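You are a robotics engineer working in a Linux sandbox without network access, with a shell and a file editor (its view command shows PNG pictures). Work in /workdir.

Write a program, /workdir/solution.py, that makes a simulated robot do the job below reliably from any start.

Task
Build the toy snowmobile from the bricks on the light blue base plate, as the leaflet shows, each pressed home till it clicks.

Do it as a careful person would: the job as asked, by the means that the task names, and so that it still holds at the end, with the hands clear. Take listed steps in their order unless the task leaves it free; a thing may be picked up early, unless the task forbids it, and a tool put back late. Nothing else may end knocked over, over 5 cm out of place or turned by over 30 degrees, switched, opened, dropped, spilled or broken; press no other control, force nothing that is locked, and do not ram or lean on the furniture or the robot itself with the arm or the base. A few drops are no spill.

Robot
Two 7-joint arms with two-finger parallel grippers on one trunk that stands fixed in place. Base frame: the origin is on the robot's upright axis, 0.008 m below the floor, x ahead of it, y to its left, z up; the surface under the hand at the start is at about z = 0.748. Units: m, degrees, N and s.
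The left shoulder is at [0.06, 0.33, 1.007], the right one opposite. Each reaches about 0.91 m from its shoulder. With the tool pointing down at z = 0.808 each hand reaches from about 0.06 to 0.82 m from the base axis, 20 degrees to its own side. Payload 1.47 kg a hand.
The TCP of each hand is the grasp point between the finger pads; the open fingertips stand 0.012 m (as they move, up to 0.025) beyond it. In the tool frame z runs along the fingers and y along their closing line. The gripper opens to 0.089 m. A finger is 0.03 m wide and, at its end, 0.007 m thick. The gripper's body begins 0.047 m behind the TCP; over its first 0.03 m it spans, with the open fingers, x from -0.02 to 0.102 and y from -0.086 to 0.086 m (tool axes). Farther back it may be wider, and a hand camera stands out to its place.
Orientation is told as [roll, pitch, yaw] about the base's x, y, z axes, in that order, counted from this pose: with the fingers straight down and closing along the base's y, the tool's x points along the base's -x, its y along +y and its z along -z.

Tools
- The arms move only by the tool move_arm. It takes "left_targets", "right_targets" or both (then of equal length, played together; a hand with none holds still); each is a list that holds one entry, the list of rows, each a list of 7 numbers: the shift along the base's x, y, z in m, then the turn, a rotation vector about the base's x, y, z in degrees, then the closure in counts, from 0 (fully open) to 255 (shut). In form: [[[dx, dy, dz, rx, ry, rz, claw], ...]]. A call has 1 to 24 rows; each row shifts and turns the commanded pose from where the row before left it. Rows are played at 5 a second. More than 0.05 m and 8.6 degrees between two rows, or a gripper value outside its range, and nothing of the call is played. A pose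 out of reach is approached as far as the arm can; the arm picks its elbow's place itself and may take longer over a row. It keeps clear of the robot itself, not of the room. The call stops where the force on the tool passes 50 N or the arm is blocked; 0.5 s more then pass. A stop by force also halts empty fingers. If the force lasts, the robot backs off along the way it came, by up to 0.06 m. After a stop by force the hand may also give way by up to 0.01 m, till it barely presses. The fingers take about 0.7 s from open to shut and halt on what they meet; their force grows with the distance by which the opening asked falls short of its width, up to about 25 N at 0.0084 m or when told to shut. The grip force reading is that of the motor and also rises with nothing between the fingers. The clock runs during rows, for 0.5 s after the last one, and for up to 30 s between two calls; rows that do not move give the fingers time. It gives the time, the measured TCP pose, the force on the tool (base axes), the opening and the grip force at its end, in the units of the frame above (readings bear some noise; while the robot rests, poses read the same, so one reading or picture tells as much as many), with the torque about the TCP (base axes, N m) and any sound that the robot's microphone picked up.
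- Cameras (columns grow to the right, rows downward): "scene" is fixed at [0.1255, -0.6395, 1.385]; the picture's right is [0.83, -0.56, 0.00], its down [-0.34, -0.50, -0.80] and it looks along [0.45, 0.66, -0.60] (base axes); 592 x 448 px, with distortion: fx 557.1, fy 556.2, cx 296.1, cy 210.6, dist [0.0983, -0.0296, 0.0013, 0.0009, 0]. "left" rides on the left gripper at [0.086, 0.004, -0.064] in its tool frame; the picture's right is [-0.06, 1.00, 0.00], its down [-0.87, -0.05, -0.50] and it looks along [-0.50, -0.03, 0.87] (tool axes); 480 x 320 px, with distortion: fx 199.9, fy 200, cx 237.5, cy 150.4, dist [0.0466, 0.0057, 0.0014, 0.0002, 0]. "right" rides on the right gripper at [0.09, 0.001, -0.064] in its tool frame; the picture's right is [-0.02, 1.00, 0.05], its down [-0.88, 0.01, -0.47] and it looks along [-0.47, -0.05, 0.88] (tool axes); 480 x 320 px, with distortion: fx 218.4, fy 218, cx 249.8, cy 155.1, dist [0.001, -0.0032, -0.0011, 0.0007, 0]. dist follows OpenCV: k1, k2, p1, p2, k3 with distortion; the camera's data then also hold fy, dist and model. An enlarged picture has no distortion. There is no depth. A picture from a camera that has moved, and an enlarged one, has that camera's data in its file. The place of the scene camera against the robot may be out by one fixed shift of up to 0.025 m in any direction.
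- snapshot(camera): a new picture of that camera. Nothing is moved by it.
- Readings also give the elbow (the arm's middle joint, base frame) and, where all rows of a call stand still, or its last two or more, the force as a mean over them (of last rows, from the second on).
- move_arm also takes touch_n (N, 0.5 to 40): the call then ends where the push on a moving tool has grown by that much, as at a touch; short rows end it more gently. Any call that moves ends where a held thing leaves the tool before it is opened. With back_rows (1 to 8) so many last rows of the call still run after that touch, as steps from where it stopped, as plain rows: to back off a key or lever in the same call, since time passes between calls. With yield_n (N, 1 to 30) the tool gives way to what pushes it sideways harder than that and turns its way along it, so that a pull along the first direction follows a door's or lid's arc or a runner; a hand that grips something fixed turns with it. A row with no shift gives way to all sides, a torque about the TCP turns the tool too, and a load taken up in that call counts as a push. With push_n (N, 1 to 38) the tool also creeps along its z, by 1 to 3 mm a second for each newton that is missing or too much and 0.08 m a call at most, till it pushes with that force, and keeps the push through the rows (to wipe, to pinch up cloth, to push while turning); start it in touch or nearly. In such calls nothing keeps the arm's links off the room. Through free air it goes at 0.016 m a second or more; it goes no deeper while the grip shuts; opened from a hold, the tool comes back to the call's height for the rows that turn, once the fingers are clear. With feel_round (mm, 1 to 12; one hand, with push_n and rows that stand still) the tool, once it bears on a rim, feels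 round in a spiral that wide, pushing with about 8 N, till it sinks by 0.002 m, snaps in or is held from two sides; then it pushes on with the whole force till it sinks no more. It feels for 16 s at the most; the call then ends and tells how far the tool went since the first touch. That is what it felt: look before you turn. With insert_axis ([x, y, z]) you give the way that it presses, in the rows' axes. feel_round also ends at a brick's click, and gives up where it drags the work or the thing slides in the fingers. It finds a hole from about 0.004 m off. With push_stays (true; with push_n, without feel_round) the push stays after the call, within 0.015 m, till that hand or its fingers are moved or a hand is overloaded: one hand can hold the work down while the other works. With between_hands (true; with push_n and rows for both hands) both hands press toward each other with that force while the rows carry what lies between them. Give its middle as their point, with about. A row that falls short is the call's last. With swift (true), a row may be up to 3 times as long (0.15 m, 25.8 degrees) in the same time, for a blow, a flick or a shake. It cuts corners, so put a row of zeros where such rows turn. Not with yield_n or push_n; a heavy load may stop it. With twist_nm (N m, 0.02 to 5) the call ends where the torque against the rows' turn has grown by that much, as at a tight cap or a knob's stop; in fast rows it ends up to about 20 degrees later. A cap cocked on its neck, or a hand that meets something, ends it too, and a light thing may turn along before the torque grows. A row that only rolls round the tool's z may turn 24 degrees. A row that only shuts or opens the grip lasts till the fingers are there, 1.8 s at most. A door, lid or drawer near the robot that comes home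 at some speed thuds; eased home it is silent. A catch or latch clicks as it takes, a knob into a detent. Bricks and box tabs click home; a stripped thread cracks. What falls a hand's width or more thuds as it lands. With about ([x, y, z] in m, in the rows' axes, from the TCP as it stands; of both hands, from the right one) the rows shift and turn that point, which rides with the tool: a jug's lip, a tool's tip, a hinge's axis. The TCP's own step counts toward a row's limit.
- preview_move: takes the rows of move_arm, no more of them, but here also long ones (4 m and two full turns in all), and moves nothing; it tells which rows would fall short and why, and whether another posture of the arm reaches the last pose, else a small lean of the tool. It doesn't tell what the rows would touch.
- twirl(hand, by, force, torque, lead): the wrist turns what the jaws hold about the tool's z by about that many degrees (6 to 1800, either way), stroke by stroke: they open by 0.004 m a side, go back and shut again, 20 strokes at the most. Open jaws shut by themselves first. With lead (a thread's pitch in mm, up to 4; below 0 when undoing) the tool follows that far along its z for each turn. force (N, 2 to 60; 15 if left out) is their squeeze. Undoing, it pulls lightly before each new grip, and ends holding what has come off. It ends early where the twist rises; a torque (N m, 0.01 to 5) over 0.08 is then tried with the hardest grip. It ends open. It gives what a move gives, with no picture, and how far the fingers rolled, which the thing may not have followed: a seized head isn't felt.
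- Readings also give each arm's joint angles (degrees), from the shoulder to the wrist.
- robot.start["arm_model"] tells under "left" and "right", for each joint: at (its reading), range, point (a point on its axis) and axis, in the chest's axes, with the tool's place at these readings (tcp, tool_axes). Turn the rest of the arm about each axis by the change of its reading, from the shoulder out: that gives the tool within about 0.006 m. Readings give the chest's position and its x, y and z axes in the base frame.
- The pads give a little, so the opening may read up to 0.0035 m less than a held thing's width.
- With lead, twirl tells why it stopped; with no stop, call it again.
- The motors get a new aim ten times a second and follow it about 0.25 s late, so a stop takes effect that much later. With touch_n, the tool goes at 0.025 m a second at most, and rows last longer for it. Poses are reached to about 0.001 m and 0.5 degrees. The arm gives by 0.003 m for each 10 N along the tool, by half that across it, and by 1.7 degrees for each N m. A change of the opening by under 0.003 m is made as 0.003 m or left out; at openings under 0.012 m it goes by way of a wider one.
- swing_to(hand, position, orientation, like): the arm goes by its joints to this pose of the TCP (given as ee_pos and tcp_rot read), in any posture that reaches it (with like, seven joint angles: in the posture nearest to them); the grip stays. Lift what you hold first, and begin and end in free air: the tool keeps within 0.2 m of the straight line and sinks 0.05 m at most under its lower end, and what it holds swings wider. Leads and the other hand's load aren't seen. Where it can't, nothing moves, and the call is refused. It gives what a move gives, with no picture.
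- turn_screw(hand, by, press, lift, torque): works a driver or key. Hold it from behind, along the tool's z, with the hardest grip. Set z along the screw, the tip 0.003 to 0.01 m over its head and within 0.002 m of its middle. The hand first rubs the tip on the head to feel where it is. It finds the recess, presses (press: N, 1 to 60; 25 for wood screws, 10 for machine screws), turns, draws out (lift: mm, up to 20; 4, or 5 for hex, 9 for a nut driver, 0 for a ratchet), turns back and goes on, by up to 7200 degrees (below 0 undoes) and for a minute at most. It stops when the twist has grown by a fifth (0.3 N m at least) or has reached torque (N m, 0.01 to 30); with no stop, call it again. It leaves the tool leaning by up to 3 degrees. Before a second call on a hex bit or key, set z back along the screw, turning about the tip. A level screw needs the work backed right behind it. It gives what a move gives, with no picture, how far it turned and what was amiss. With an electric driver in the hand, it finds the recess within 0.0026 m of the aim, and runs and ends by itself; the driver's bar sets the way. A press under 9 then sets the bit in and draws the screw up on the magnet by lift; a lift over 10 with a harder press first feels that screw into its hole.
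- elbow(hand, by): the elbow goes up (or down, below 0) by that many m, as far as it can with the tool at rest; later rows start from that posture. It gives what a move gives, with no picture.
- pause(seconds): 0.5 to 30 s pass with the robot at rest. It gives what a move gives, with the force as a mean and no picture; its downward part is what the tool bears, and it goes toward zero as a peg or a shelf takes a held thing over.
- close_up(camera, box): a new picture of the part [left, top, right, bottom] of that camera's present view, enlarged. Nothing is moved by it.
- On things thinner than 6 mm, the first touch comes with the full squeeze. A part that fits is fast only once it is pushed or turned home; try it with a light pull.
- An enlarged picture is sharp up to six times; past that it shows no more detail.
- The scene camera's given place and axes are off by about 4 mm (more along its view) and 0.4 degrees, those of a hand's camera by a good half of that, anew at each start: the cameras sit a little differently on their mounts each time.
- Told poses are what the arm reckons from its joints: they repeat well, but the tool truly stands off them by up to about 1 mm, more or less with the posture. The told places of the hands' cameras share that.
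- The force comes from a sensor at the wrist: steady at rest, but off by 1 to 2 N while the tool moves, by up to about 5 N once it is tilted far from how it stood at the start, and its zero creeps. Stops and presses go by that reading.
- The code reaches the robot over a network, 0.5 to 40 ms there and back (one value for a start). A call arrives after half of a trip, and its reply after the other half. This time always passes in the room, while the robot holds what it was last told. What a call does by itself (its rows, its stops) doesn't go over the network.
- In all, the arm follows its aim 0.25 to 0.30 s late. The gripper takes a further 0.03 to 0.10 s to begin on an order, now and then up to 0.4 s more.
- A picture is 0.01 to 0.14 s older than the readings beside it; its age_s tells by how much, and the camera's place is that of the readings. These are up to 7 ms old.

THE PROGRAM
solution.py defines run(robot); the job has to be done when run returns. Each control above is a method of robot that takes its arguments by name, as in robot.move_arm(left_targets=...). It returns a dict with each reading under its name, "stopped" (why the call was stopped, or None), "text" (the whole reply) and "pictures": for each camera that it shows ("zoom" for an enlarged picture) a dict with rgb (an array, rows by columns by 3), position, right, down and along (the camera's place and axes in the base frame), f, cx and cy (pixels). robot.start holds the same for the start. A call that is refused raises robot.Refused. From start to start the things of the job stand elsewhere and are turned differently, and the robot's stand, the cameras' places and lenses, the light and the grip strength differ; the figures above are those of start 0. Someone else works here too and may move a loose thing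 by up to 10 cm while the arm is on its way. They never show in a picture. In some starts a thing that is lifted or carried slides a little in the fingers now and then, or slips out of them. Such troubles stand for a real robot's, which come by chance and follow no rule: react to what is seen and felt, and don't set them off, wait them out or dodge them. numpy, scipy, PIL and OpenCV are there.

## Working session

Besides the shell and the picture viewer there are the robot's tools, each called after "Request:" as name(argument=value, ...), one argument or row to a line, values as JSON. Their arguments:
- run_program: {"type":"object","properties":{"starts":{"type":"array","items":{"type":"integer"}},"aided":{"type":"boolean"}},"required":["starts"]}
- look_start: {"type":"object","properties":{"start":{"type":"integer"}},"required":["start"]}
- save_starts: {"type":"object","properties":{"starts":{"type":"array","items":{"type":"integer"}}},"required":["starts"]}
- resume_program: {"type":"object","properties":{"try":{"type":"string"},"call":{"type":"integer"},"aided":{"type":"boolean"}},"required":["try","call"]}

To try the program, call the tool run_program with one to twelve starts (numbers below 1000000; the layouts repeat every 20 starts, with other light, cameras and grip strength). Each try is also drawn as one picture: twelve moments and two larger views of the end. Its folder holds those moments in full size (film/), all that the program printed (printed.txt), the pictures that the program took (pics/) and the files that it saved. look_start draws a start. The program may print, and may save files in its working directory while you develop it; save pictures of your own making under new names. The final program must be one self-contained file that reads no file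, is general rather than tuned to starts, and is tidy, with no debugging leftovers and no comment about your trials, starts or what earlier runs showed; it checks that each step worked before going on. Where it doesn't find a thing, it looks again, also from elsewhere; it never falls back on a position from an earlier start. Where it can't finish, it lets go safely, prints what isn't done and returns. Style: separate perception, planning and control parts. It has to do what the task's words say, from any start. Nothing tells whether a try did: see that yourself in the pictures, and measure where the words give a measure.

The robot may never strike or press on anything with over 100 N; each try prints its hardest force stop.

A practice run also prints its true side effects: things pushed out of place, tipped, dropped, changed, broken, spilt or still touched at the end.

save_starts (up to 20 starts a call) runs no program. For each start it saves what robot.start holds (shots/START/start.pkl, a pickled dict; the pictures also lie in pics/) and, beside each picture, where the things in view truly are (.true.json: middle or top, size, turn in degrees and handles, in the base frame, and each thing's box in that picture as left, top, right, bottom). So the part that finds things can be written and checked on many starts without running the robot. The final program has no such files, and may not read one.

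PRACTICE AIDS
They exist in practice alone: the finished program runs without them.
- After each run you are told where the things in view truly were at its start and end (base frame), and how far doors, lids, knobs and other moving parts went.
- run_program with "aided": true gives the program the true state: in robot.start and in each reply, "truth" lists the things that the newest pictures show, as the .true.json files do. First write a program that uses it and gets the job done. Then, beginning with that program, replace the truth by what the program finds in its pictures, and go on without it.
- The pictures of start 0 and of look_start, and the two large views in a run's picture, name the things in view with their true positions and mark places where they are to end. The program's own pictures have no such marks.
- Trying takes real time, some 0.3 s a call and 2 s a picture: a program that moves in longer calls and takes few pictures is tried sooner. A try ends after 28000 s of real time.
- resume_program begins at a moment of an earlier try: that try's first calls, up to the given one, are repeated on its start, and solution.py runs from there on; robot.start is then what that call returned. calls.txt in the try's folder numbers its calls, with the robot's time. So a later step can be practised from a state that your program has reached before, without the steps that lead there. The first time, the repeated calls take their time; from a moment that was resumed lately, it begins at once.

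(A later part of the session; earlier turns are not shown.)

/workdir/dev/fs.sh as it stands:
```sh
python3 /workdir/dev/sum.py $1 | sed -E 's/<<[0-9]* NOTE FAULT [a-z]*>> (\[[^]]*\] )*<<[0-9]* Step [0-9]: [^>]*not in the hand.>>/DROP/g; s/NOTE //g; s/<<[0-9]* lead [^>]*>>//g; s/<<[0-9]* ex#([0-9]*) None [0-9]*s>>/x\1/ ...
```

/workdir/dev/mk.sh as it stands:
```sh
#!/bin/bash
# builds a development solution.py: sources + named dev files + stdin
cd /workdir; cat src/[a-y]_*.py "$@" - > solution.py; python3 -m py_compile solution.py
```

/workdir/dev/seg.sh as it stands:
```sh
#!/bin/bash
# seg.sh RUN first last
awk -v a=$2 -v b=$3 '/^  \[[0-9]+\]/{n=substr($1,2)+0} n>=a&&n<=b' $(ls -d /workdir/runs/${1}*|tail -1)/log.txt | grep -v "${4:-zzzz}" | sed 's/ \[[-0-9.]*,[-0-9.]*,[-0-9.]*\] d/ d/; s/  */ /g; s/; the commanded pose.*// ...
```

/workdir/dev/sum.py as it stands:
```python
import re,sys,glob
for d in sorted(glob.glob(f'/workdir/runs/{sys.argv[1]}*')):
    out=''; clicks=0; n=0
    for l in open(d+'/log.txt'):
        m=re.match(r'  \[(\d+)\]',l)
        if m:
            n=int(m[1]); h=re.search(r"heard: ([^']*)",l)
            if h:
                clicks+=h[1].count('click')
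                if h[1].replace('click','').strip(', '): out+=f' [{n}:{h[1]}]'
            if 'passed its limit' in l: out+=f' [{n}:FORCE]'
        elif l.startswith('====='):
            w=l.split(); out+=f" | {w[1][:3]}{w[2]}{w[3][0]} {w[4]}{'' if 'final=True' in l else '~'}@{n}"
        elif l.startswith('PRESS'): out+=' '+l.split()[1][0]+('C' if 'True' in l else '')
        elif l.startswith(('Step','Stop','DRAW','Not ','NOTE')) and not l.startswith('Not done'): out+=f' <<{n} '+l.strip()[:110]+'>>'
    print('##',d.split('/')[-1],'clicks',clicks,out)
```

View /workdir/pics/a.png

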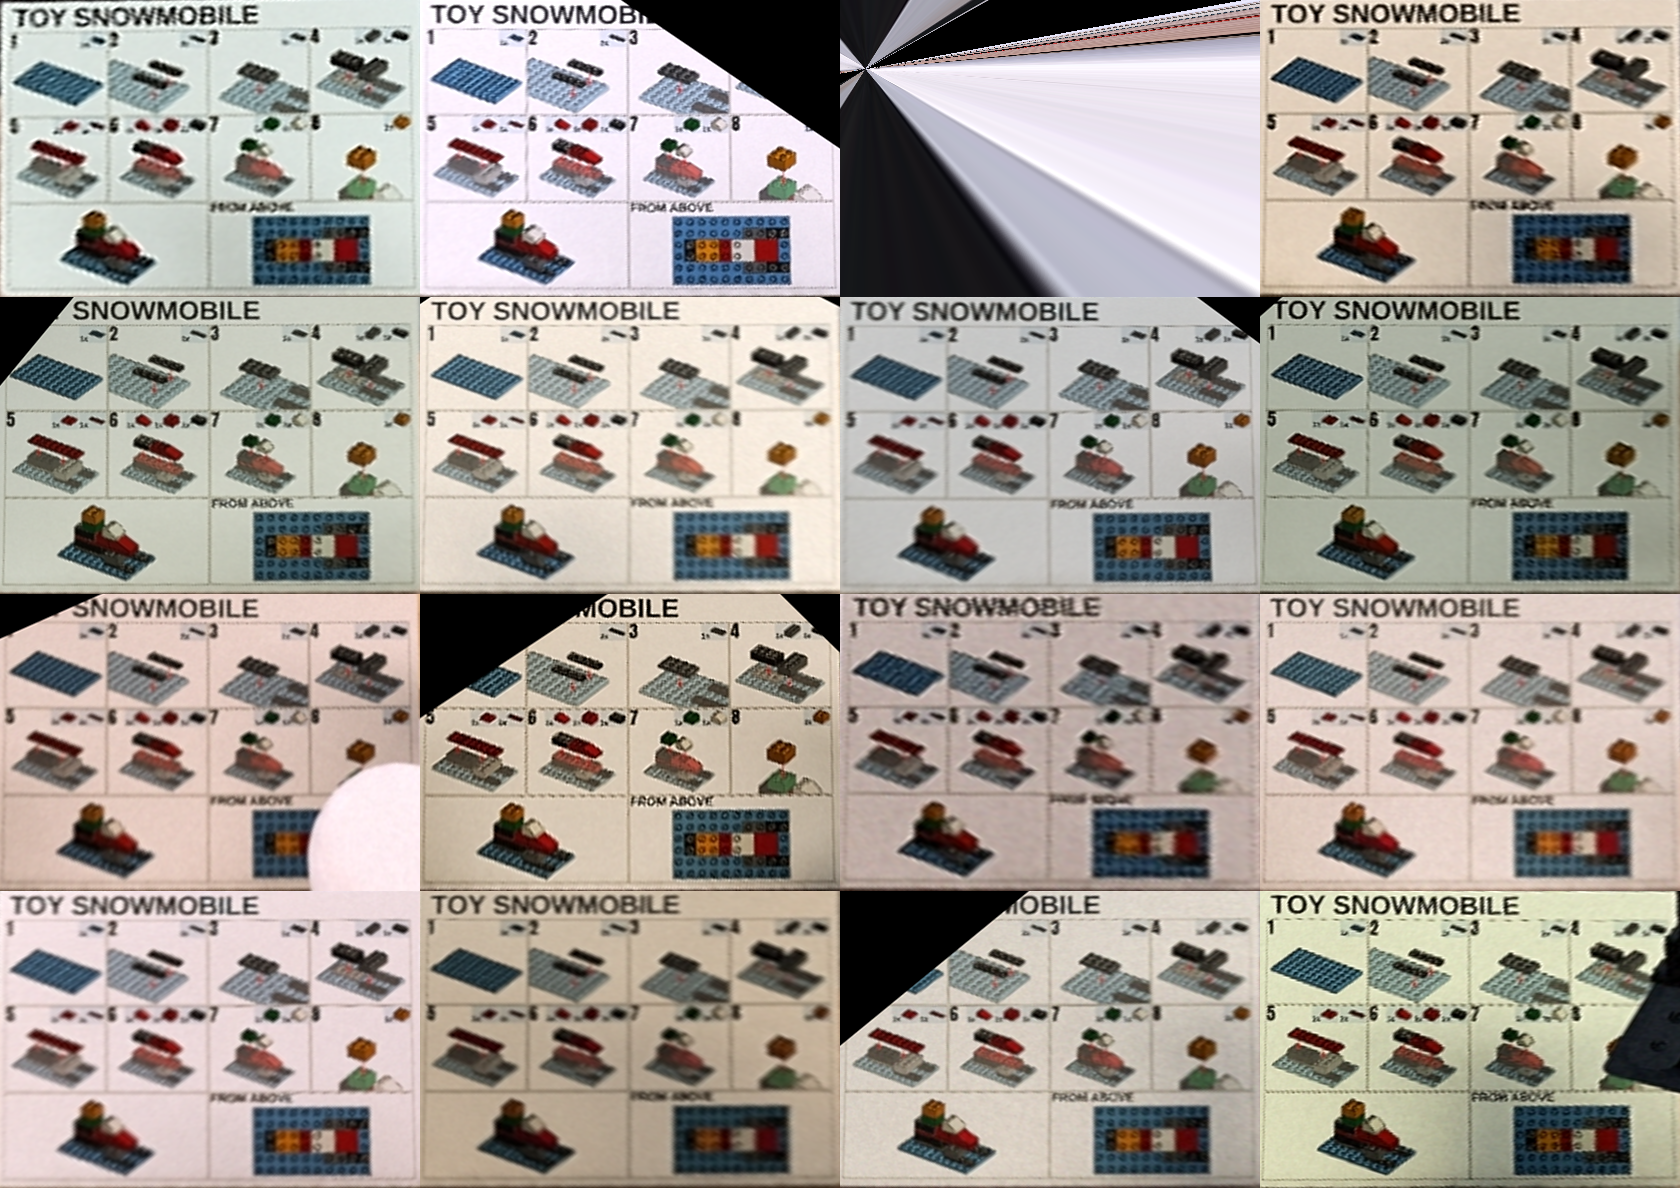

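View /workdir/pics/leaf.png

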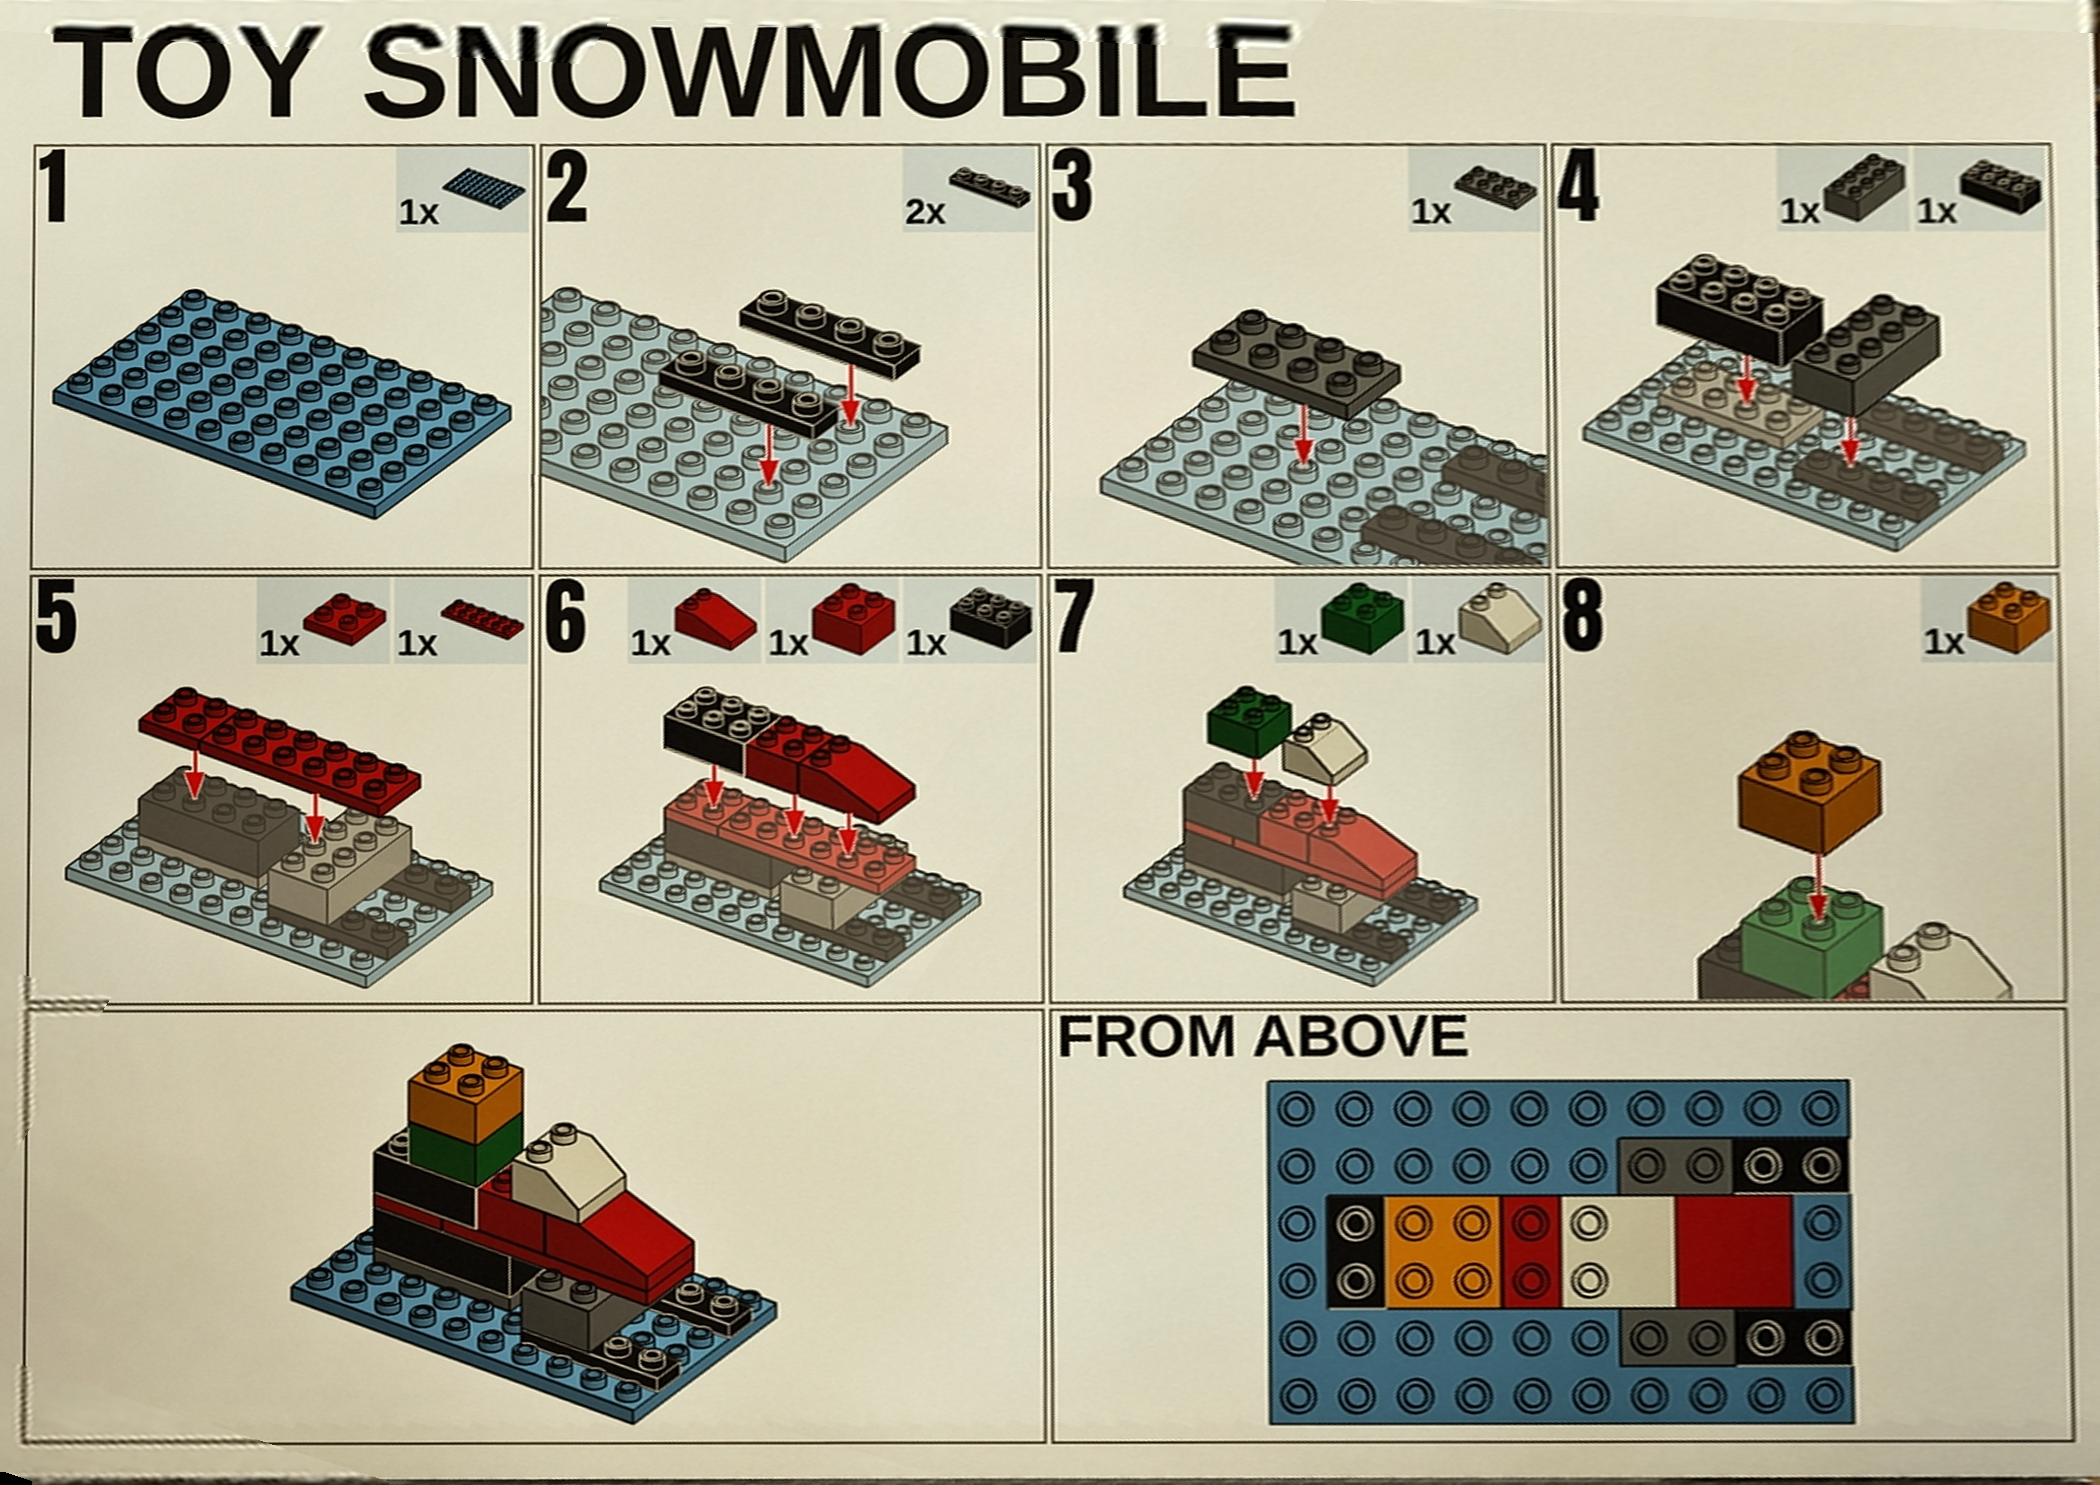

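```bash
cd /workdir && cp -r src keep/src_036 && dev/mk.sh dev/trace.py </dev/null; ls runs/034_start33 | grep -v pkl; python3 -m pyflakes solution.py 2>&1 | head
```

```text
calls.txt
film
film.png
log.txt
pics
printed.txt
solution.py
python3.13: No module named pyflakes
```

Request:
run_program(
  starts=[41,42,43,44,46,47,49,51],
)

```text
start 41: the program ran to its end; ended at 728 s after 465 calls; force stops 0; side effects: none; picture: runs/036_start41/film.png
truly, at the start (base frame, m): light blue base plate middle [0.546, -0.01, 0.737], turned -40.0 degrees; black one-by-four building plate middle [0.425, 0.362, 0.737], turned 68.0 degrees; black one-by-four building plate middle [0.378, 0.153, 0.737], turned -64.0 degrees; grey two-by-four building plate middle [0.531, -0.239, 0.737], turned 73.0 degrees; black two-by-four brick middle [0.456, -0.115, 0.744], turned 115.0 degrees; grey two-by-four brick middle [0.604, 0.222, 0.744], turned -78.0 degrees; red two-by-six building plate middle [0.667, 0.339, 0.737], turned -100.0 degrees; red two-by-two building plate middle [0.484, -0.206, 0.737], turned 105.0 degrees; black two-by-three brick middle [0.38, -0.189, 0.744], turned -75.0 degrees; red two-by-two brick middle [0.555, 0.152, 0.744], turned 66.0 degrees; red two-by-three sloped brick middle [0.534, 0.224, 0.744], turned 67.0 degrees; white two-by-two sloped brick middle [0.532, 0.345, 0.744], turned 89.0 degrees; green two-by-two brick middle [0.509, -0.347, 0.744], turned 83.0 degrees; yellow two-by-two brick middle [0.402, 0.259, 0.744], turned -84.0 degrees; leaflet middle [0.796, 0.032, 0.865], turned -82.0 degrees
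truly, at the end (base frame, m): light blue base plate middle [0.534, -0.014, 0.737], turned -37.0 degrees; black one-by-four building plate middle [0.481, -0.004, 0.744], turned -37.0 degrees; black one-by-four building plate middle [0.51, 0.034, 0.744], turned -37.0 degrees; grey two-by-four building plate middle [0.559, -0.033, 0.744], turned 143.0 degrees; black two-by-four brick middle [0.559, -0.033, 0.756], turned 143.0 degrees; grey two-by-four brick middle [0.508, 0.005, 0.756], turned -127.0 degrees; red two-by-six building plate middle [0.521, -0.004, 0.769], turned 143.0 degrees; red two-by-two building plate middle [0.572, -0.043, 0.769], turned 143.0 degrees; black two-by-three brick middle [0.566, -0.038, 0.782], turned -37.0 degrees; red two-by-two brick middle [0.534, -0.014, 0.782], turned 53.0 degrees; red two-by-three sloped brick middle [0.502, 0.01, 0.782], turned 143.0 degrees; white two-by-two sloped brick middle [0.521, -0.004, 0.801], turned 143.0 degrees; green two-by-two brick middle [0.559, -0.033, 0.801], turned 143.0 degrees; yellow two-by-two brick middle [0.559, -0.033, 0.821], turned -127.0 degrees; white peg tub middle [0.41, -0.609, 0.752], turned -136.0 degrees; yellow peg middle [0.524, -0.601, 0.74], turned -80.0 degrees

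start 42: the program ran to its end; ended at 702 s after 455 calls; force stops 0; side effects: none; picture: runs/036_start42/film.png
truly, at the start (base frame, m): light blue base plate middle [0.614, -0.015, 0.742], turned -42.0 degrees; black one-by-four building plate middle [0.603, 0.313, 0.742], turned 119.0 degrees; black one-by-four building plate middle [0.514, 0.153, 0.742], turned -59.0 degrees; grey two-by-four building plate middle [0.66, -0.174, 0.742], turned 108.0 degrees; black two-by-four brick middle [0.781, -0.216, 0.748], turned 107.0 degrees; grey two-by-four brick middle [0.495, -0.144, 0.748], turned 28.0 degrees; red two-by-six building plate middle [0.731, 0.272, 0.742], turned -98.0 degrees; red two-by-two building plate middle [0.52, -0.225, 0.742], turned 99.0 degrees; black two-by-three brick middle [0.618, 0.198, 0.748], turned -74.0 degrees; red two-by-two brick middle [0.664, 0.145, 0.748], turned 96.0 degrees; red two-by-three sloped brick middle [0.753, 0.116, 0.748], turned -89.0 degrees; white two-by-two sloped brick middle [0.474, 0.13, 0.748], turned 88.0 degrees; green two-by-two brick middle [0.569, -0.295, 0.748], turned 119.0 degrees; yellow two-by-two brick middle [0.492, 0.26, 0.748], turned -75.0 degrees
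truly, at the end (base frame, m): light blue base plate middle [0.6, -0.018, 0.742], turned -45.0 degrees; black one-by-four building plate middle [0.55, -0.001, 0.748], turned 135.0 degrees; black one-by-four building plate middle [0.584, 0.033, 0.748], turned -45.0 degrees; grey two-by-four building plate middle [0.623, -0.04, 0.748], turned 135.0 degrees; black two-by-four brick middle [0.623, -0.04, 0.761], turned 135.0 degrees; grey two-by-four brick middle [0.578, 0.005, 0.761], turned 45.0 degrees; red two-by-six building plate middle [0.589, -0.006, 0.774], turned -45.0 degrees; red two-by-two building plate middle [0.634, -0.052, 0.774], turned 135.0 degrees; black two-by-three brick middle [0.629, -0.046, 0.786], turned -45.0 degrees; red two-by-two brick middle [0.6, -0.018, 0.786], turned 45.0 degrees; red two-by-three sloped brick middle [0.572, 0.011, 0.786], turned 135.0 degrees; white two-by-two sloped brick middle [0.589, -0.006, 0.806], turned 135.0 degrees; green two-by-two brick middle [0.623, -0.04, 0.806], turned 135.0 degrees; yellow two-by-two brick middle [0.623, -0.04, 0.825], turned -135.0 degrees; white peg tub middle [0.553, -0.506, 0.755], turned -111.0 degrees

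start 43: the program ran to its end; ended at 771 s after 511 calls; force stops 0; side effects: none; picture: runs/036_start43/film.png
truly, at the start (base frame, m): light blue base plate middle [0.616, 0.009, 0.738], turned -50.0 degrees; black one-by-four building plate middle [0.492, 0.299, 0.738], turned 74.0 degrees; black one-by-four building plate middle [0.574, 0.239, 0.738], turned -93.0 degrees; grey two-by-four building plate middle [0.682, 0.369, 0.738], turned -54.0 degrees; black two-by-four brick middle [0.624, -0.285, 0.744], turned 63.0 degrees; grey two-by-four brick middle [0.536, 0.177, 0.744], turned 169.0 degrees; red two-by-six building plate middle [0.692, -0.143, 0.738], turned 77.0 degrees; red two-by-two building plate middle [0.592, -0.181, 0.738], turned 132.0 degrees; black two-by-three brick middle [0.77, 0.255, 0.744], turned -72.0 degrees; red two-by-two brick middle [0.634, 0.129, 0.744], turned 71.0 degrees; red two-by-three sloped brick middle [0.487, 0.099, 0.744], turned -171.0 degrees; white two-by-two sloped brick middle [0.718, 0.184, 0.744], turned 107.0 degrees; green two-by-two brick middle [0.75, -0.271, 0.744], turned 106.0 degrees; yellow two-by-two brick middle [0.477, -0.235, 0.744], turned -51.0 degrees; white peg tub middle [0.496, -0.529, 0.752], turned -110.0 degrees; yellow peg middle [0.607, -0.56, 0.74], turned -99.0 degrees
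truly, at the end (base frame, m): light blue base plate middle [0.604, 0.003, 0.738], turned -51.0 degrees; black one-by-four building plate middle [0.555, 0.025, 0.744], turned 129.0 degrees; black one-by-four building plate middle [0.592, 0.056, 0.744], turned -51.0 degrees; grey two-by-four building plate middle [0.624, -0.022, 0.744], turned -51.0 degrees; black two-by-four brick middle [0.624, -0.022, 0.757], turned 129.0 degrees; grey two-by-four brick middle [0.583, 0.028, 0.757], turned -141.0 degrees; red two-by-six building plate middle [0.593, 0.016, 0.77], turned 129.0 degrees; red two-by-two building plate middle [0.634, -0.034, 0.77], turned 129.0 degrees; black two-by-three brick middle [0.629, -0.028, 0.782], turned -51.0 degrees; red two-by-two brick middle [0.603, 0.003, 0.782], turned 39.0 degrees; red two-by-three sloped brick middle [0.578, 0.034, 0.782], turned 129.0 degrees; white two-by-two sloped brick middle [0.593, 0.015, 0.802], turned 129.0 degrees; green two-by-two brick middle [0.623, -0.022, 0.802], turned 129.0 degrees; yellow two-by-two brick middle [0.623, -0.022, 0.821], turned -51.0 degrees; white peg tub middle [0.496, -0.529, 0.752], turned -110.0 degrees; yellow peg middle [0.607, -0.56, 0.74], turned -99.0 degrees

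start 44: the program ran to its end; ended at 787 s after 494 calls; force stops 0; side effects: none; picture: runs/036_start44/film.png
truly, at the start (base frame, m): light blue base plate middle [0.633, 0.037, 0.745], turned -72.0 degrees; black one-by-four building plate middle [0.643, 0.386, 0.745], turned -99.0 degrees; black one-by-four building plate middle [0.476, 0.28, 0.745], turned -98.0 degrees; grey two-by-four building plate middle [0.423, 0.346, 0.745], turned 110.0 degrees; black two-by-four brick middle [0.737, 0.277, 0.752], turned -44.0 degrees; grey two-by-four brick middle [0.703, -0.272, 0.752], turned -86.0 degrees; red two-by-six building plate middle [0.463, -0.037, 0.745], turned 115.0 degrees; red two-by-two building plate middle [0.553, -0.22, 0.745], turned 48.0 degrees; black two-by-three brick middle [0.657, 0.211, 0.752], turned 17.0 degrees; red two-by-two brick middle [0.778, 0.076, 0.752], turned 120.0 degrees; red two-by-three sloped brick middle [0.569, 0.232, 0.752], turned -174.0 degrees; white two-by-two sloped brick middle [0.644, 0.271, 0.752], turned 78.0 degrees; green two-by-two brick middle [0.421, 0.169, 0.752], turned 102.0 degrees; yellow two-by-two brick middle [0.448, -0.198, 0.752], turned -76.0 degrees
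truly, at the end (base frame, m): light blue base plate middle [0.618, 0.038, 0.745], turned -71.0 degrees; black one-by-four building plate middle [0.657, 0.0, 0.752], turned -71.0 degrees; black one-by-four building plate middle [0.611, -0.016, 0.752], turned -71.0 degrees; grey two-by-four building plate middle [0.608, 0.068, 0.752], turned 109.0 degrees; black two-by-four brick middle [0.608, 0.068, 0.765], turned -71.0 degrees; grey two-by-four brick middle [0.629, 0.007, 0.765], turned 19.0 degrees; red two-by-six building plate middle [0.624, 0.022, 0.778], turned 109.0 degrees; black two-by-three brick middle [0.605, 0.075, 0.79], turned -71.0 degrees; red two-by-two brick middle [0.618, 0.038, 0.79], turned 109.0 degrees; red two-by-three sloped brick middle [0.631, 0.0, 0.79], turned -71.0 degrees; white two-by-two sloped brick middle [0.623, 0.022, 0.81], turned -71.0 degrees; green two-by-two brick middle [0.608, 0.068, 0.81], turned 108.0 degrees; yellow two-by-two brick middle [0.608, 0.068, 0.829], turned -72.0 degrees; white peg tub middle [0.526, -0.487, 0.759], turned -71.0 degrees

start 46: the program ran to its end; ended at 653 s after 425 calls; force stops 0; side effects: none; picture: runs/036_start46/film.png
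truly, at the start (base frame, m): light blue base plate middle [0.545, 0.053, 0.737], turned 118.0 degrees; black one-by-four building plate middle [0.481, 0.363, 0.737], turned 134.0 degrees; black one-by-four building plate middle [0.373, 0.243, 0.737], turned -48.0 degrees; grey two-by-four building plate middle [0.656, 0.335, 0.737], turned -116.0 degrees; black two-by-four brick middle [0.643, 0.237, 0.743], turned -143.0 degrees; grey two-by-four brick middle [0.47, 0.279, 0.743], turned 123.0 degrees; red two-by-six building plate middle [0.531, -0.116, 0.737], turned 62.0 degrees; red two-by-two building plate middle [0.473, -0.066, 0.737], turned 101.0 degrees; black two-by-three brick middle [0.433, 0.026, 0.743], turned -130.0 degrees; red two-by-two brick middle [0.327, 0.217, 0.743], turned 65.0 degrees; red two-by-three sloped brick middle [0.402, -0.262, 0.743], turned 122.0 degrees; white two-by-two sloped brick middle [0.341, 0.314, 0.743], turned 91.0 degrees; green two-by-two brick middle [0.542, -0.203, 0.743], turned 96.0 degrees; yellow two-by-two brick middle [0.647, 0.138, 0.743], turned -82.0 degrees; leaflet middle [0.831, 0.132, 0.864], turned -89.0 degrees; white peg tub middle [0.442, -0.491, 0.75], turned -110.0 degrees
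truly, at the end (base frame, m): light blue base plate middle [0.54, 0.06, 0.737], turned 116.0 degrees; black one-by-four building plate middle [0.498, 0.093, 0.743], turned 116.0 degrees; black one-by-four building plate middle [0.541, 0.113, 0.743], turned -64.0 degrees; grey two-by-four building plate middle [0.554, 0.031, 0.743], turned -64.0 degrees; black two-by-four brick middle [0.554, 0.031, 0.756], turned 116.0 degrees; grey two-by-four brick middle [0.526, 0.089, 0.756], turned 26.0 degrees; red two-by-six building plate middle [0.533, 0.074, 0.769], turned 116.0 degrees; red two-by-two building plate middle [0.561, 0.016, 0.769], turned 116.0 degrees; black two-by-three brick middle [0.558, 0.024, 0.782], turned -64.0 degrees; red two-by-two brick middle [0.54, 0.06, 0.782], turned 26.0 degrees; red two-by-three sloped brick middle [0.523, 0.096, 0.782], turned 116.0 degrees; white two-by-two sloped brick middle [0.533, 0.074, 0.801], turned 115.0 degrees; green two-by-two brick middle [0.554, 0.031, 0.801], turned 116.0 degrees; yellow two-by-two brick middle [0.554, 0.031, 0.82], turned -64.0 degrees; white peg tub middle [0.442, -0.491, 0.75], turned -110.0 degrees; yellow peg middle [0.565, -0.502, 0.74], turned -117.0 degrees

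start 47: the program ran to its end; ended at 881 s after 515 calls; force stops 0; side effects: none; picture: runs/036_start47/film.png
truly, at the start (base frame, m): light blue base plate middle [0.691, -0.023, 0.738], turned -86.0 degrees; black one-by-four building plate middle [0.685, 0.267, 0.738], turned -120.0 degrees; black one-by-four building plate middle [0.619, -0.079, 0.738], turned 84.0 degrees; grey two-by-four building plate middle [0.63, 0.252, 0.738], turned 78.0 degrees; black two-by-four brick middle [0.508, -0.024, 0.745], turned 57.0 degrees; grey two-by-four brick middle [0.745, 0.126, 0.745], turned 92.0 degrees; red two-by-six building plate middle [0.542, 0.21, 0.738], turned -82.0 degrees; red two-by-two building plate middle [0.656, -0.197, 0.738], turned 107.0 degrees; black two-by-three brick middle [0.486, 0.185, 0.745], turned -68.0 degrees; red two-by-two brick middle [0.595, 0.006, 0.745], turned 130.0 degrees; red two-by-three sloped brick middle [0.59, 0.111, 0.745], turned -145.0 degrees; white two-by-two sloped brick middle [0.607, -0.307, 0.745], turned 89.0 degrees; green two-by-two brick middle [0.72, 0.2, 0.745], turned 81.0 degrees; yellow two-by-two brick middle [0.686, -0.331, 0.745], turned -82.0 degrees
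truly, at the end (base frame, m): light blue base plate middle [0.661, -0.017, 0.738], turned -84.0 degrees; black one-by-four building plate middle [0.632, 0.028, 0.745], turned -84.0 degrees; black one-by-four building plate middle [0.68, 0.033, 0.745], turned 96.0 degrees; grey two-by-four building plate middle [0.665, -0.049, 0.745], turned 96.0 degrees; black two-by-four brick middle [0.665, -0.049, 0.757], turned 96.0 degrees; grey two-by-four brick middle [0.658, 0.015, 0.758], turned 6.0 degrees; red two-by-six building plate middle [0.66, -0.001, 0.77], turned -84.0 degrees; red two-by-two building plate middle [0.666, -0.065, 0.77], turned 96.0 degrees; black two-by-three brick middle [0.665, -0.057, 0.783], turned -84.0 degrees; red two-by-two brick middle [0.661, -0.017, 0.783], turned -174.0 degrees; red two-by-three sloped brick middle [0.657, 0.023, 0.783], turned 96.0 degrees; white two-by-two sloped brick middle [0.659, -0.001, 0.802], turned 96.0 degrees; green two-by-two brick middle [0.665, -0.049, 0.802], turned 96.0 degrees; yellow two-by-two brick middle [0.664, -0.049, 0.822], turned -84.0 degrees; white peg tub middle [0.533, -0.56, 0.751], turned -125.0 degrees

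start 49: the program ran to its end; ended at 742 s after 540 calls; force stops 0; side effects: none; picture: runs/036_start49/film.png
truly, at the start (base frame, m): light blue base plate middle [0.669, -0.009, 0.749], turned 91.0 degrees; black one-by-four building plate middle [0.482, 0.266, 0.749], turned 129.0 degrees; black one-by-four building plate middle [0.697, -0.243, 0.749], turned 101.0 degrees; grey two-by-four building plate middle [0.615, 0.327, 0.749], turned -42.0 degrees; black two-by-four brick middle [0.532, -0.048, 0.755], turned 78.0 degrees; grey two-by-four brick middle [0.687, 0.235, 0.755], turned 101.0 degrees; red two-by-six building plate middle [0.551, 0.227, 0.749], turned -98.0 degrees; red two-by-two building plate middle [0.628, -0.291, 0.749], turned 130.0 degrees; black two-by-three brick middle [0.721, 0.135, 0.755], turned -109.0 degrees; red two-by-two brick middle [0.516, 0.113, 0.755], turned 72.0 degrees; red two-by-three sloped brick middle [0.552, -0.229, 0.755], turned -71.0 degrees; white two-by-two sloped brick middle [0.661, 0.129, 0.755], turned 85.0 degrees; green two-by-two brick middle [0.633, 0.18, 0.755], turned 75.0 degrees; yellow two-by-two brick middle [0.553, -0.33, 0.755], turned -93.0 degrees
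truly, at the end (base frame, m): light blue base plate middle [0.554, 0.181, 0.761], turned 99.0 degrees; black one-by-four building plate middle [0.571, 0.232, 0.761], turned 99.0 degrees; black one-by-four building plate middle [0.525, 0.225, 0.774], turned 99.0 degrees; grey two-by-four building plate middle [0.56, 0.149, 0.768], turned -81.0 degrees; black two-by-four brick middle [0.563, 0.15, 0.78], turned 99.0 degrees; grey two-by-four brick middle [0.554, 0.213, 0.78], turned 9.0 degrees; red two-by-six building plate middle [0.569, 0.204, 0.794], turned -90.0 degrees; red two-by-two building plate middle [0.569, 0.135, 0.792], turned -171.0 degrees; black two-by-three brick middle [0.721, 0.135, 0.755], turned -109.0 degrees; red two-by-two brick middle [0.507, 0.114, 0.755], turned 78.0 degrees; red two-by-three sloped brick middle [0.552, -0.229, 0.755], turned -71.0 degrees; white two-by-two sloped brick middle [0.661, 0.129, 0.755], turned 85.0 degrees; green two-by-two brick middle [0.633, 0.18, 0.755], turned 75.0 degrees; yellow two-by-two brick middle [0.553, -0.33, 0.755], turned -93.0 degrees; white peg tub middle [0.568, -0.611, 0.764], turned -135.0 degrees

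start 51: the program ran to its end; ended at 703 s after 459 calls; force stops 0; side effects: none; picture: runs/036_start51/film.png
truly, at the start (base frame, m): light blue base plate middle [0.578, -0.155, 0.742], turned -88.0 degrees; black one-by-four building plate middle [0.427, 0.242, 0.742], turned 93.0 degrees; black one-by-four building plate middle [0.564, 0.15, 0.742], turned -118.0 degrees; grey two-by-four building plate middle [0.369, -0.308, 0.742], turned 93.0 degrees; black two-by-four brick middle [0.428, 0.053, 0.748], turned -118.0 degrees; grey two-by-four brick middle [0.484, -0.369, 0.748], turned -96.0 degrees; red two-by-six building plate middle [0.674, 0.177, 0.742], turned -86.0 degrees; red two-by-two building plate middle [0.523, -0.274, 0.742], turned 109.0 degrees; black two-by-three brick middle [0.501, -0.457, 0.748], turned -6.0 degrees; red two-by-two brick middle [0.579, -0.427, 0.748], turned 94.0 degrees; red two-by-three sloped brick middle [0.625, 0.076, 0.748], turned 170.0 degrees; white two-by-two sloped brick middle [0.528, 0.009, 0.748], turned 69.0 degrees; green two-by-two brick middle [0.72, 0.08, 0.748], turned 89.0 degrees; yellow two-by-two brick middle [0.453, -0.033, 0.748], turned -136.0 degrees
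truly, at the end (base frame, m): light blue base plate middle [0.57, -0.151, 0.742], turned -88.0 degrees; black one-by-four building plate middle [0.544, -0.104, 0.748], turned 92.0 degrees; black one-by-four building plate middle [0.592, -0.102, 0.748], turned -88.0 degrees; grey two-by-four building plate middle [0.571, -0.183, 0.748], turned 92.0 degrees; black two-by-four brick middle [0.571, -0.183, 0.761], turned -88.0 degrees; grey two-by-four brick middle [0.569, -0.119, 0.761], turned 2.0 degrees; red two-by-six building plate middle [0.569, -0.135, 0.774], turned -88.0 degrees; red two-by-two building plate middle [0.572, -0.199, 0.774], turned 92.0 degrees; black two-by-three brick middle [0.571, -0.191, 0.787], turned 92.0 degrees; red two-by-two brick middle [0.57, -0.151, 0.787], turned 92.0 degrees; red two-by-three sloped brick middle [0.568, -0.111, 0.787], turned 92.0 degrees; white two-by-two sloped brick middle [0.569, -0.135, 0.806], turned 92.0 degrees; green two-by-two brick middle [0.571, -0.183, 0.806], turned 92.0 degrees; yellow two-by-two brick middle [0.571, -0.183, 0.825], turned -178.0 degrees; white peg tub middle [0.361, -0.756, 0.756], turned -109.0 degrees; yellow peg middle [0.509, -0.682, 0.745], turned -78.0 degrees
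```

```bash
cd /workdir && dev/fs.sh 036 | sed -E 's/\| [a-z0-9]* [LR]@[0-9]* (g tC|gC) ?/./g'
```

```text
## 036_start41 clicks 14   ...........| whi2x2s L@391 [427:pop] g tC .
## 036_start42 clicks 13  ....| bla2x4b R~@199 ...| red2x3s L~@295 ......
## 036_start43 clicks 13  .| bla1x4p L@149 <<157 fingers met something on their way down to the black 1x4 plate.>> ............
## 036_start44 clicks 13  .....| red2x2p R@232 <<239 red 2x2 plate is not where it was.>> ...| red2x2b L~@348 .....
## 036_start46 clicks 13  .............
## 036_start47 clicks 13   | bla1x4p R~@65 <<88 DRAW light blue base plate R [-10.   1.] tilt 0>> ..| gre2x4p L~@203 ...........
## 036_start49 clicks 6  ......| red2x6p L@252 <<307 base plate is not where it was.>> <<365 base plate is not to be seen.>> <<423 base plate is not to be seen.>> <<479 base plate is not to be seen.>> <<535 base plate is not to be seen.>> <<535 Stopping: the red 2x6 plate could not be put on.>>
## 036_start51 clicks 13  ....| bla2x4b R@196 <<206 right hand was stopped on its way: stopped in row 14 (right hand): the held thing left the tool; t>> ......| gre2x2b L~@377 ...
```

```bash
cd /workdir && dev/seg.sh 036_start49 256 307 '^loc#[0-9]* [2-9]' | sed "s/{'touch_n': \([0-9.]*\)}/t\1/" | cut -c1-140
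```

```text
 [257] r [ 299.9 -449.9 1019.7] d[-0.1 0.1 -0.3] F[0.3,0.4,0.4] w40.1 
 [258] l [531.7 245.2 823.1] d[0.8 0.5 0.4] F[-0.2,0.7,0.8] w47.5 
 [259] l [551.2 226.4 805.6] d[ 0.3 -0.4 0. ] F[-0.5,0.5,0.8] w47.5 
loc#71 1 [550.92 227.34 744.22] [-0. 0.01 82.23] s0.89 o0.89 n477 0.1s
 lead 259 red 2x6 plate
 [261] l [551. 227.4 800.4] d[0.1 0.1 0. ] F[-0.4,0.5,0.7] w47.5 
 [262] l [551.4 226.9 770.6] d[ 0.5 -0.4 0.2] F[-0.5,0.3,0.8] w47.5 t4 
 [263] l [551.2 227. 770.4] d[ 0.3 -0.3 0. ] F[-0.4,0.2,0.6] w31.7 
 [264] l [665.8 6.8 837.8] d[0.1 0. 0.5] F[-0.7,0.4,1.1] w31.7 
loc#72 1 [ -0.48 -0.3 -26.63] [ -0.15 -0.07 179.84] s0.82 o0.82 n728 0.4s
 plate [665.72 -9.3 744.12] [-0.02 0. 91.06] s0.79 o0.79 n1086 moved 0.3
 [267] l [664.5 8.6 838. ] d[-0.5 -0.3 0.2] F[-0.5,0.4,0.6] w31.7 
 [268] l [665.6 8.6 809.1] d[ 0.6 -0.3 0.5] F[-0.7,0.5,1.0] w31.7 t4 
 [269] l [665.7 8.9 806.6] d[0.7 0. 0. ] F[-0.2,0.6,0.9] w31.7 t2 STOP 
 dab [-2.08 0.42 4.05] [ 0.14 0.27 -0.22]
 [270] l [664.2 7. 808.9] d[-0.3 0.5 0.3] F[-0.5,0.6,1.5] w31.7 
 [271] l [664.8 6.4 806.5] d[ 0.3 -0.1 0. ] F[-0.5,0.2,1.1] w31.7 t2 STOP 
 dab [ 0.11 -0.34 3.95] [-0.26 -0.13 0.28]
 [272] l [665.4 6.8 807.5] d[ 0.4 0. -1.1] F[-0.3,0.5,0.0] w31.7 
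 [273] l [665.6 6.4 806.4] d[ 0.6 -0.4 0. ] F[0.0,0.1,0.6] w31.7 t2 STOP 
 dab [0.13 0.23 3.85] [ 0.24 -0.13 0.28]
 [274] l [665.2 7. 808.1] d[ 0.5 -0.2 -0.5] F[-0.5,0.6,0.0] w31.7 
 [275] l [665.5 6.6 806.3] d[ 0.8 -0.6 0. ] F[-0.3,0.3,1.0] w31.7 t2 STOP 
 dab [-0.07 0.32 3.75] [-0.16 -0.13 -0.22]
 [276] l [664.8 7.1 808. ] d[ 0.5 -0.5 -0.6] F[-0.4,0.2,-0.4] w31.7 
 [277] l [665. 7.3 806.2] d[ 0.7 -0.3 0. ] F[-0.6,0.9,1.1] w31.7 t2 STOP 
 dab [-0.6 -0.21 3.65] [-0.06 0.27 0.28]
 [278] l [664.9 6.6 808. ] d[ 0.3 0.4 -0.6] F[-0.5,0.4,-0.1] w31.7 
 [279] l [665. 6.1 806.4] d[ 0.4 -0.1 0. ] F[-0.2,0.6,1.2] w31.7 t2 STOP 
 dab [ 0.37 -0.29 3.84] [ 0.04 -0.23 -0.22]
 [280] l [665.1 5.7 808.9] d[-0. -0.4 0.3] F[-0.6,0.9,-0.2] w31.7 
 [281] l [665.2 5.6 806.4] d[ 0.1 -0.5 0. ] F[-0.5,0.6,1.0] w31.7 t2 STOP 
 dab [ 1.06 -0.1 3.84] [0.04 0.17 0.28]
 [282] l [665.8 7.9 808.1] d[ 0.3 0.3 -0.5] F[-0.3,0.6,-0.1] w31.7 
 [283] l [666.1 7.6 806.1] d[0.6 0. 0. ] F[-0.1,0.5,1.1] w31.7 t2 STOP 
 dab [-0.92 0.85 3.55] [ 0.04 0.17 -0.22]
 [284] l [665.9 6.6 808.4] d[ 0.4 0.4 -0.2] F[-0.5,0.4,-0.2] w31.7 
 [285] l [666.2 6.5 806.3] d[0.7 0.3 0. ] F[-0.1,0.4,0.7] w31.7 t2 STOP 
 dab [0.14 0.92 3.75] [ 0.04 0.07 -0.22]
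 found False
 [286] l [666. 6.6 820.7] d[ 0.5 0.4 -0.6] F[-0.3,0.4,-0.4] w31.7 
loc#74 1 [ -0.58 -0.29 -26.53] [ -0.2 -0.09 179.78] s0.82 o0.80 n729 0.3s
 plate [667.04 -11.16 744.52] [ 0. 0. 89.96] s0.34 o0.38 n1034 moved 2.3
 [289] l [630.8 10.1 968.5] d[-0. -0.1 0.2] F[-0.7,0.6,-0.1] w31.7 
 plate [609.9 -70.3 744.62] [ 0. 0. 91.28] s0.21 o0.22 n751 moved 82.7
 [292] l [631.2 10.4 967.8] d[ 0.4 0.2 -0.5] F[-0.6,0.4,-0.3] w31.7 
 [293] l [631. 10.3 968.3] d[ 0.2 0.1 -0. ] F[-0.3,0.5,0.0] w31.7 
 plate [698.44 49.19 743.73] [-0. 0. 95.56] s0.15 o0.15 n678 moved 67.0
 plate [686.05 29.79 745.3 ] [ 0. -0. 106.4] s0.13 o0.13 n626 moved 60.5
 [297] l [631.2 10. 968.4] d[ 0.4 -0.2 0.1] F[-0.5,0.9,-0.1] w31.7 
 [298] l [631.3 10. 968.1] d[ 0.5 -0.2 -0.2] F[-0.2,0.7,-0.3] w31.7 
 plate [659.09 -69.33 745.78] [-0. 0. 89.88] s0.18 o0.17 n717 moved 60.4
 plate [615.48 44.6 743.68] [ 0. 0. 29.72] s0.13 o0.13 n864 moved 75.4
 [302] l [553.1 209.2 814.3] d[ 13.2 -10.4 28.6] F[1.3,-9.0,43.2] w31.7 
loc#81 1 [ 0.37 -0.35 -23.69] [ 1.02 10.26 179.88] s0.82 o0.77 n731 0.4s
 [304] l [553.7 209.2 814. ] d[ 13.5 -15.9 3.3] F[-1.6,1.1,3.9] w31.7 t4 STOP 
 [305] l [553.7 209.3 813.9] d[0. 0. 0.] F[-0.3,0.8,1.1] w39.6 STOP 
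 [306] l [553.8 209.2 814. ] d[ 0.1 -0.1 0.1] F[-0.1,0.6,1.0] w39.6 
 [307] l [553.1 209.3 849.2] d[-0.6 0. 0.3] F[-0.4,0.7,0.9] w40.1 
Step 5: the base plate is not where it was.
```

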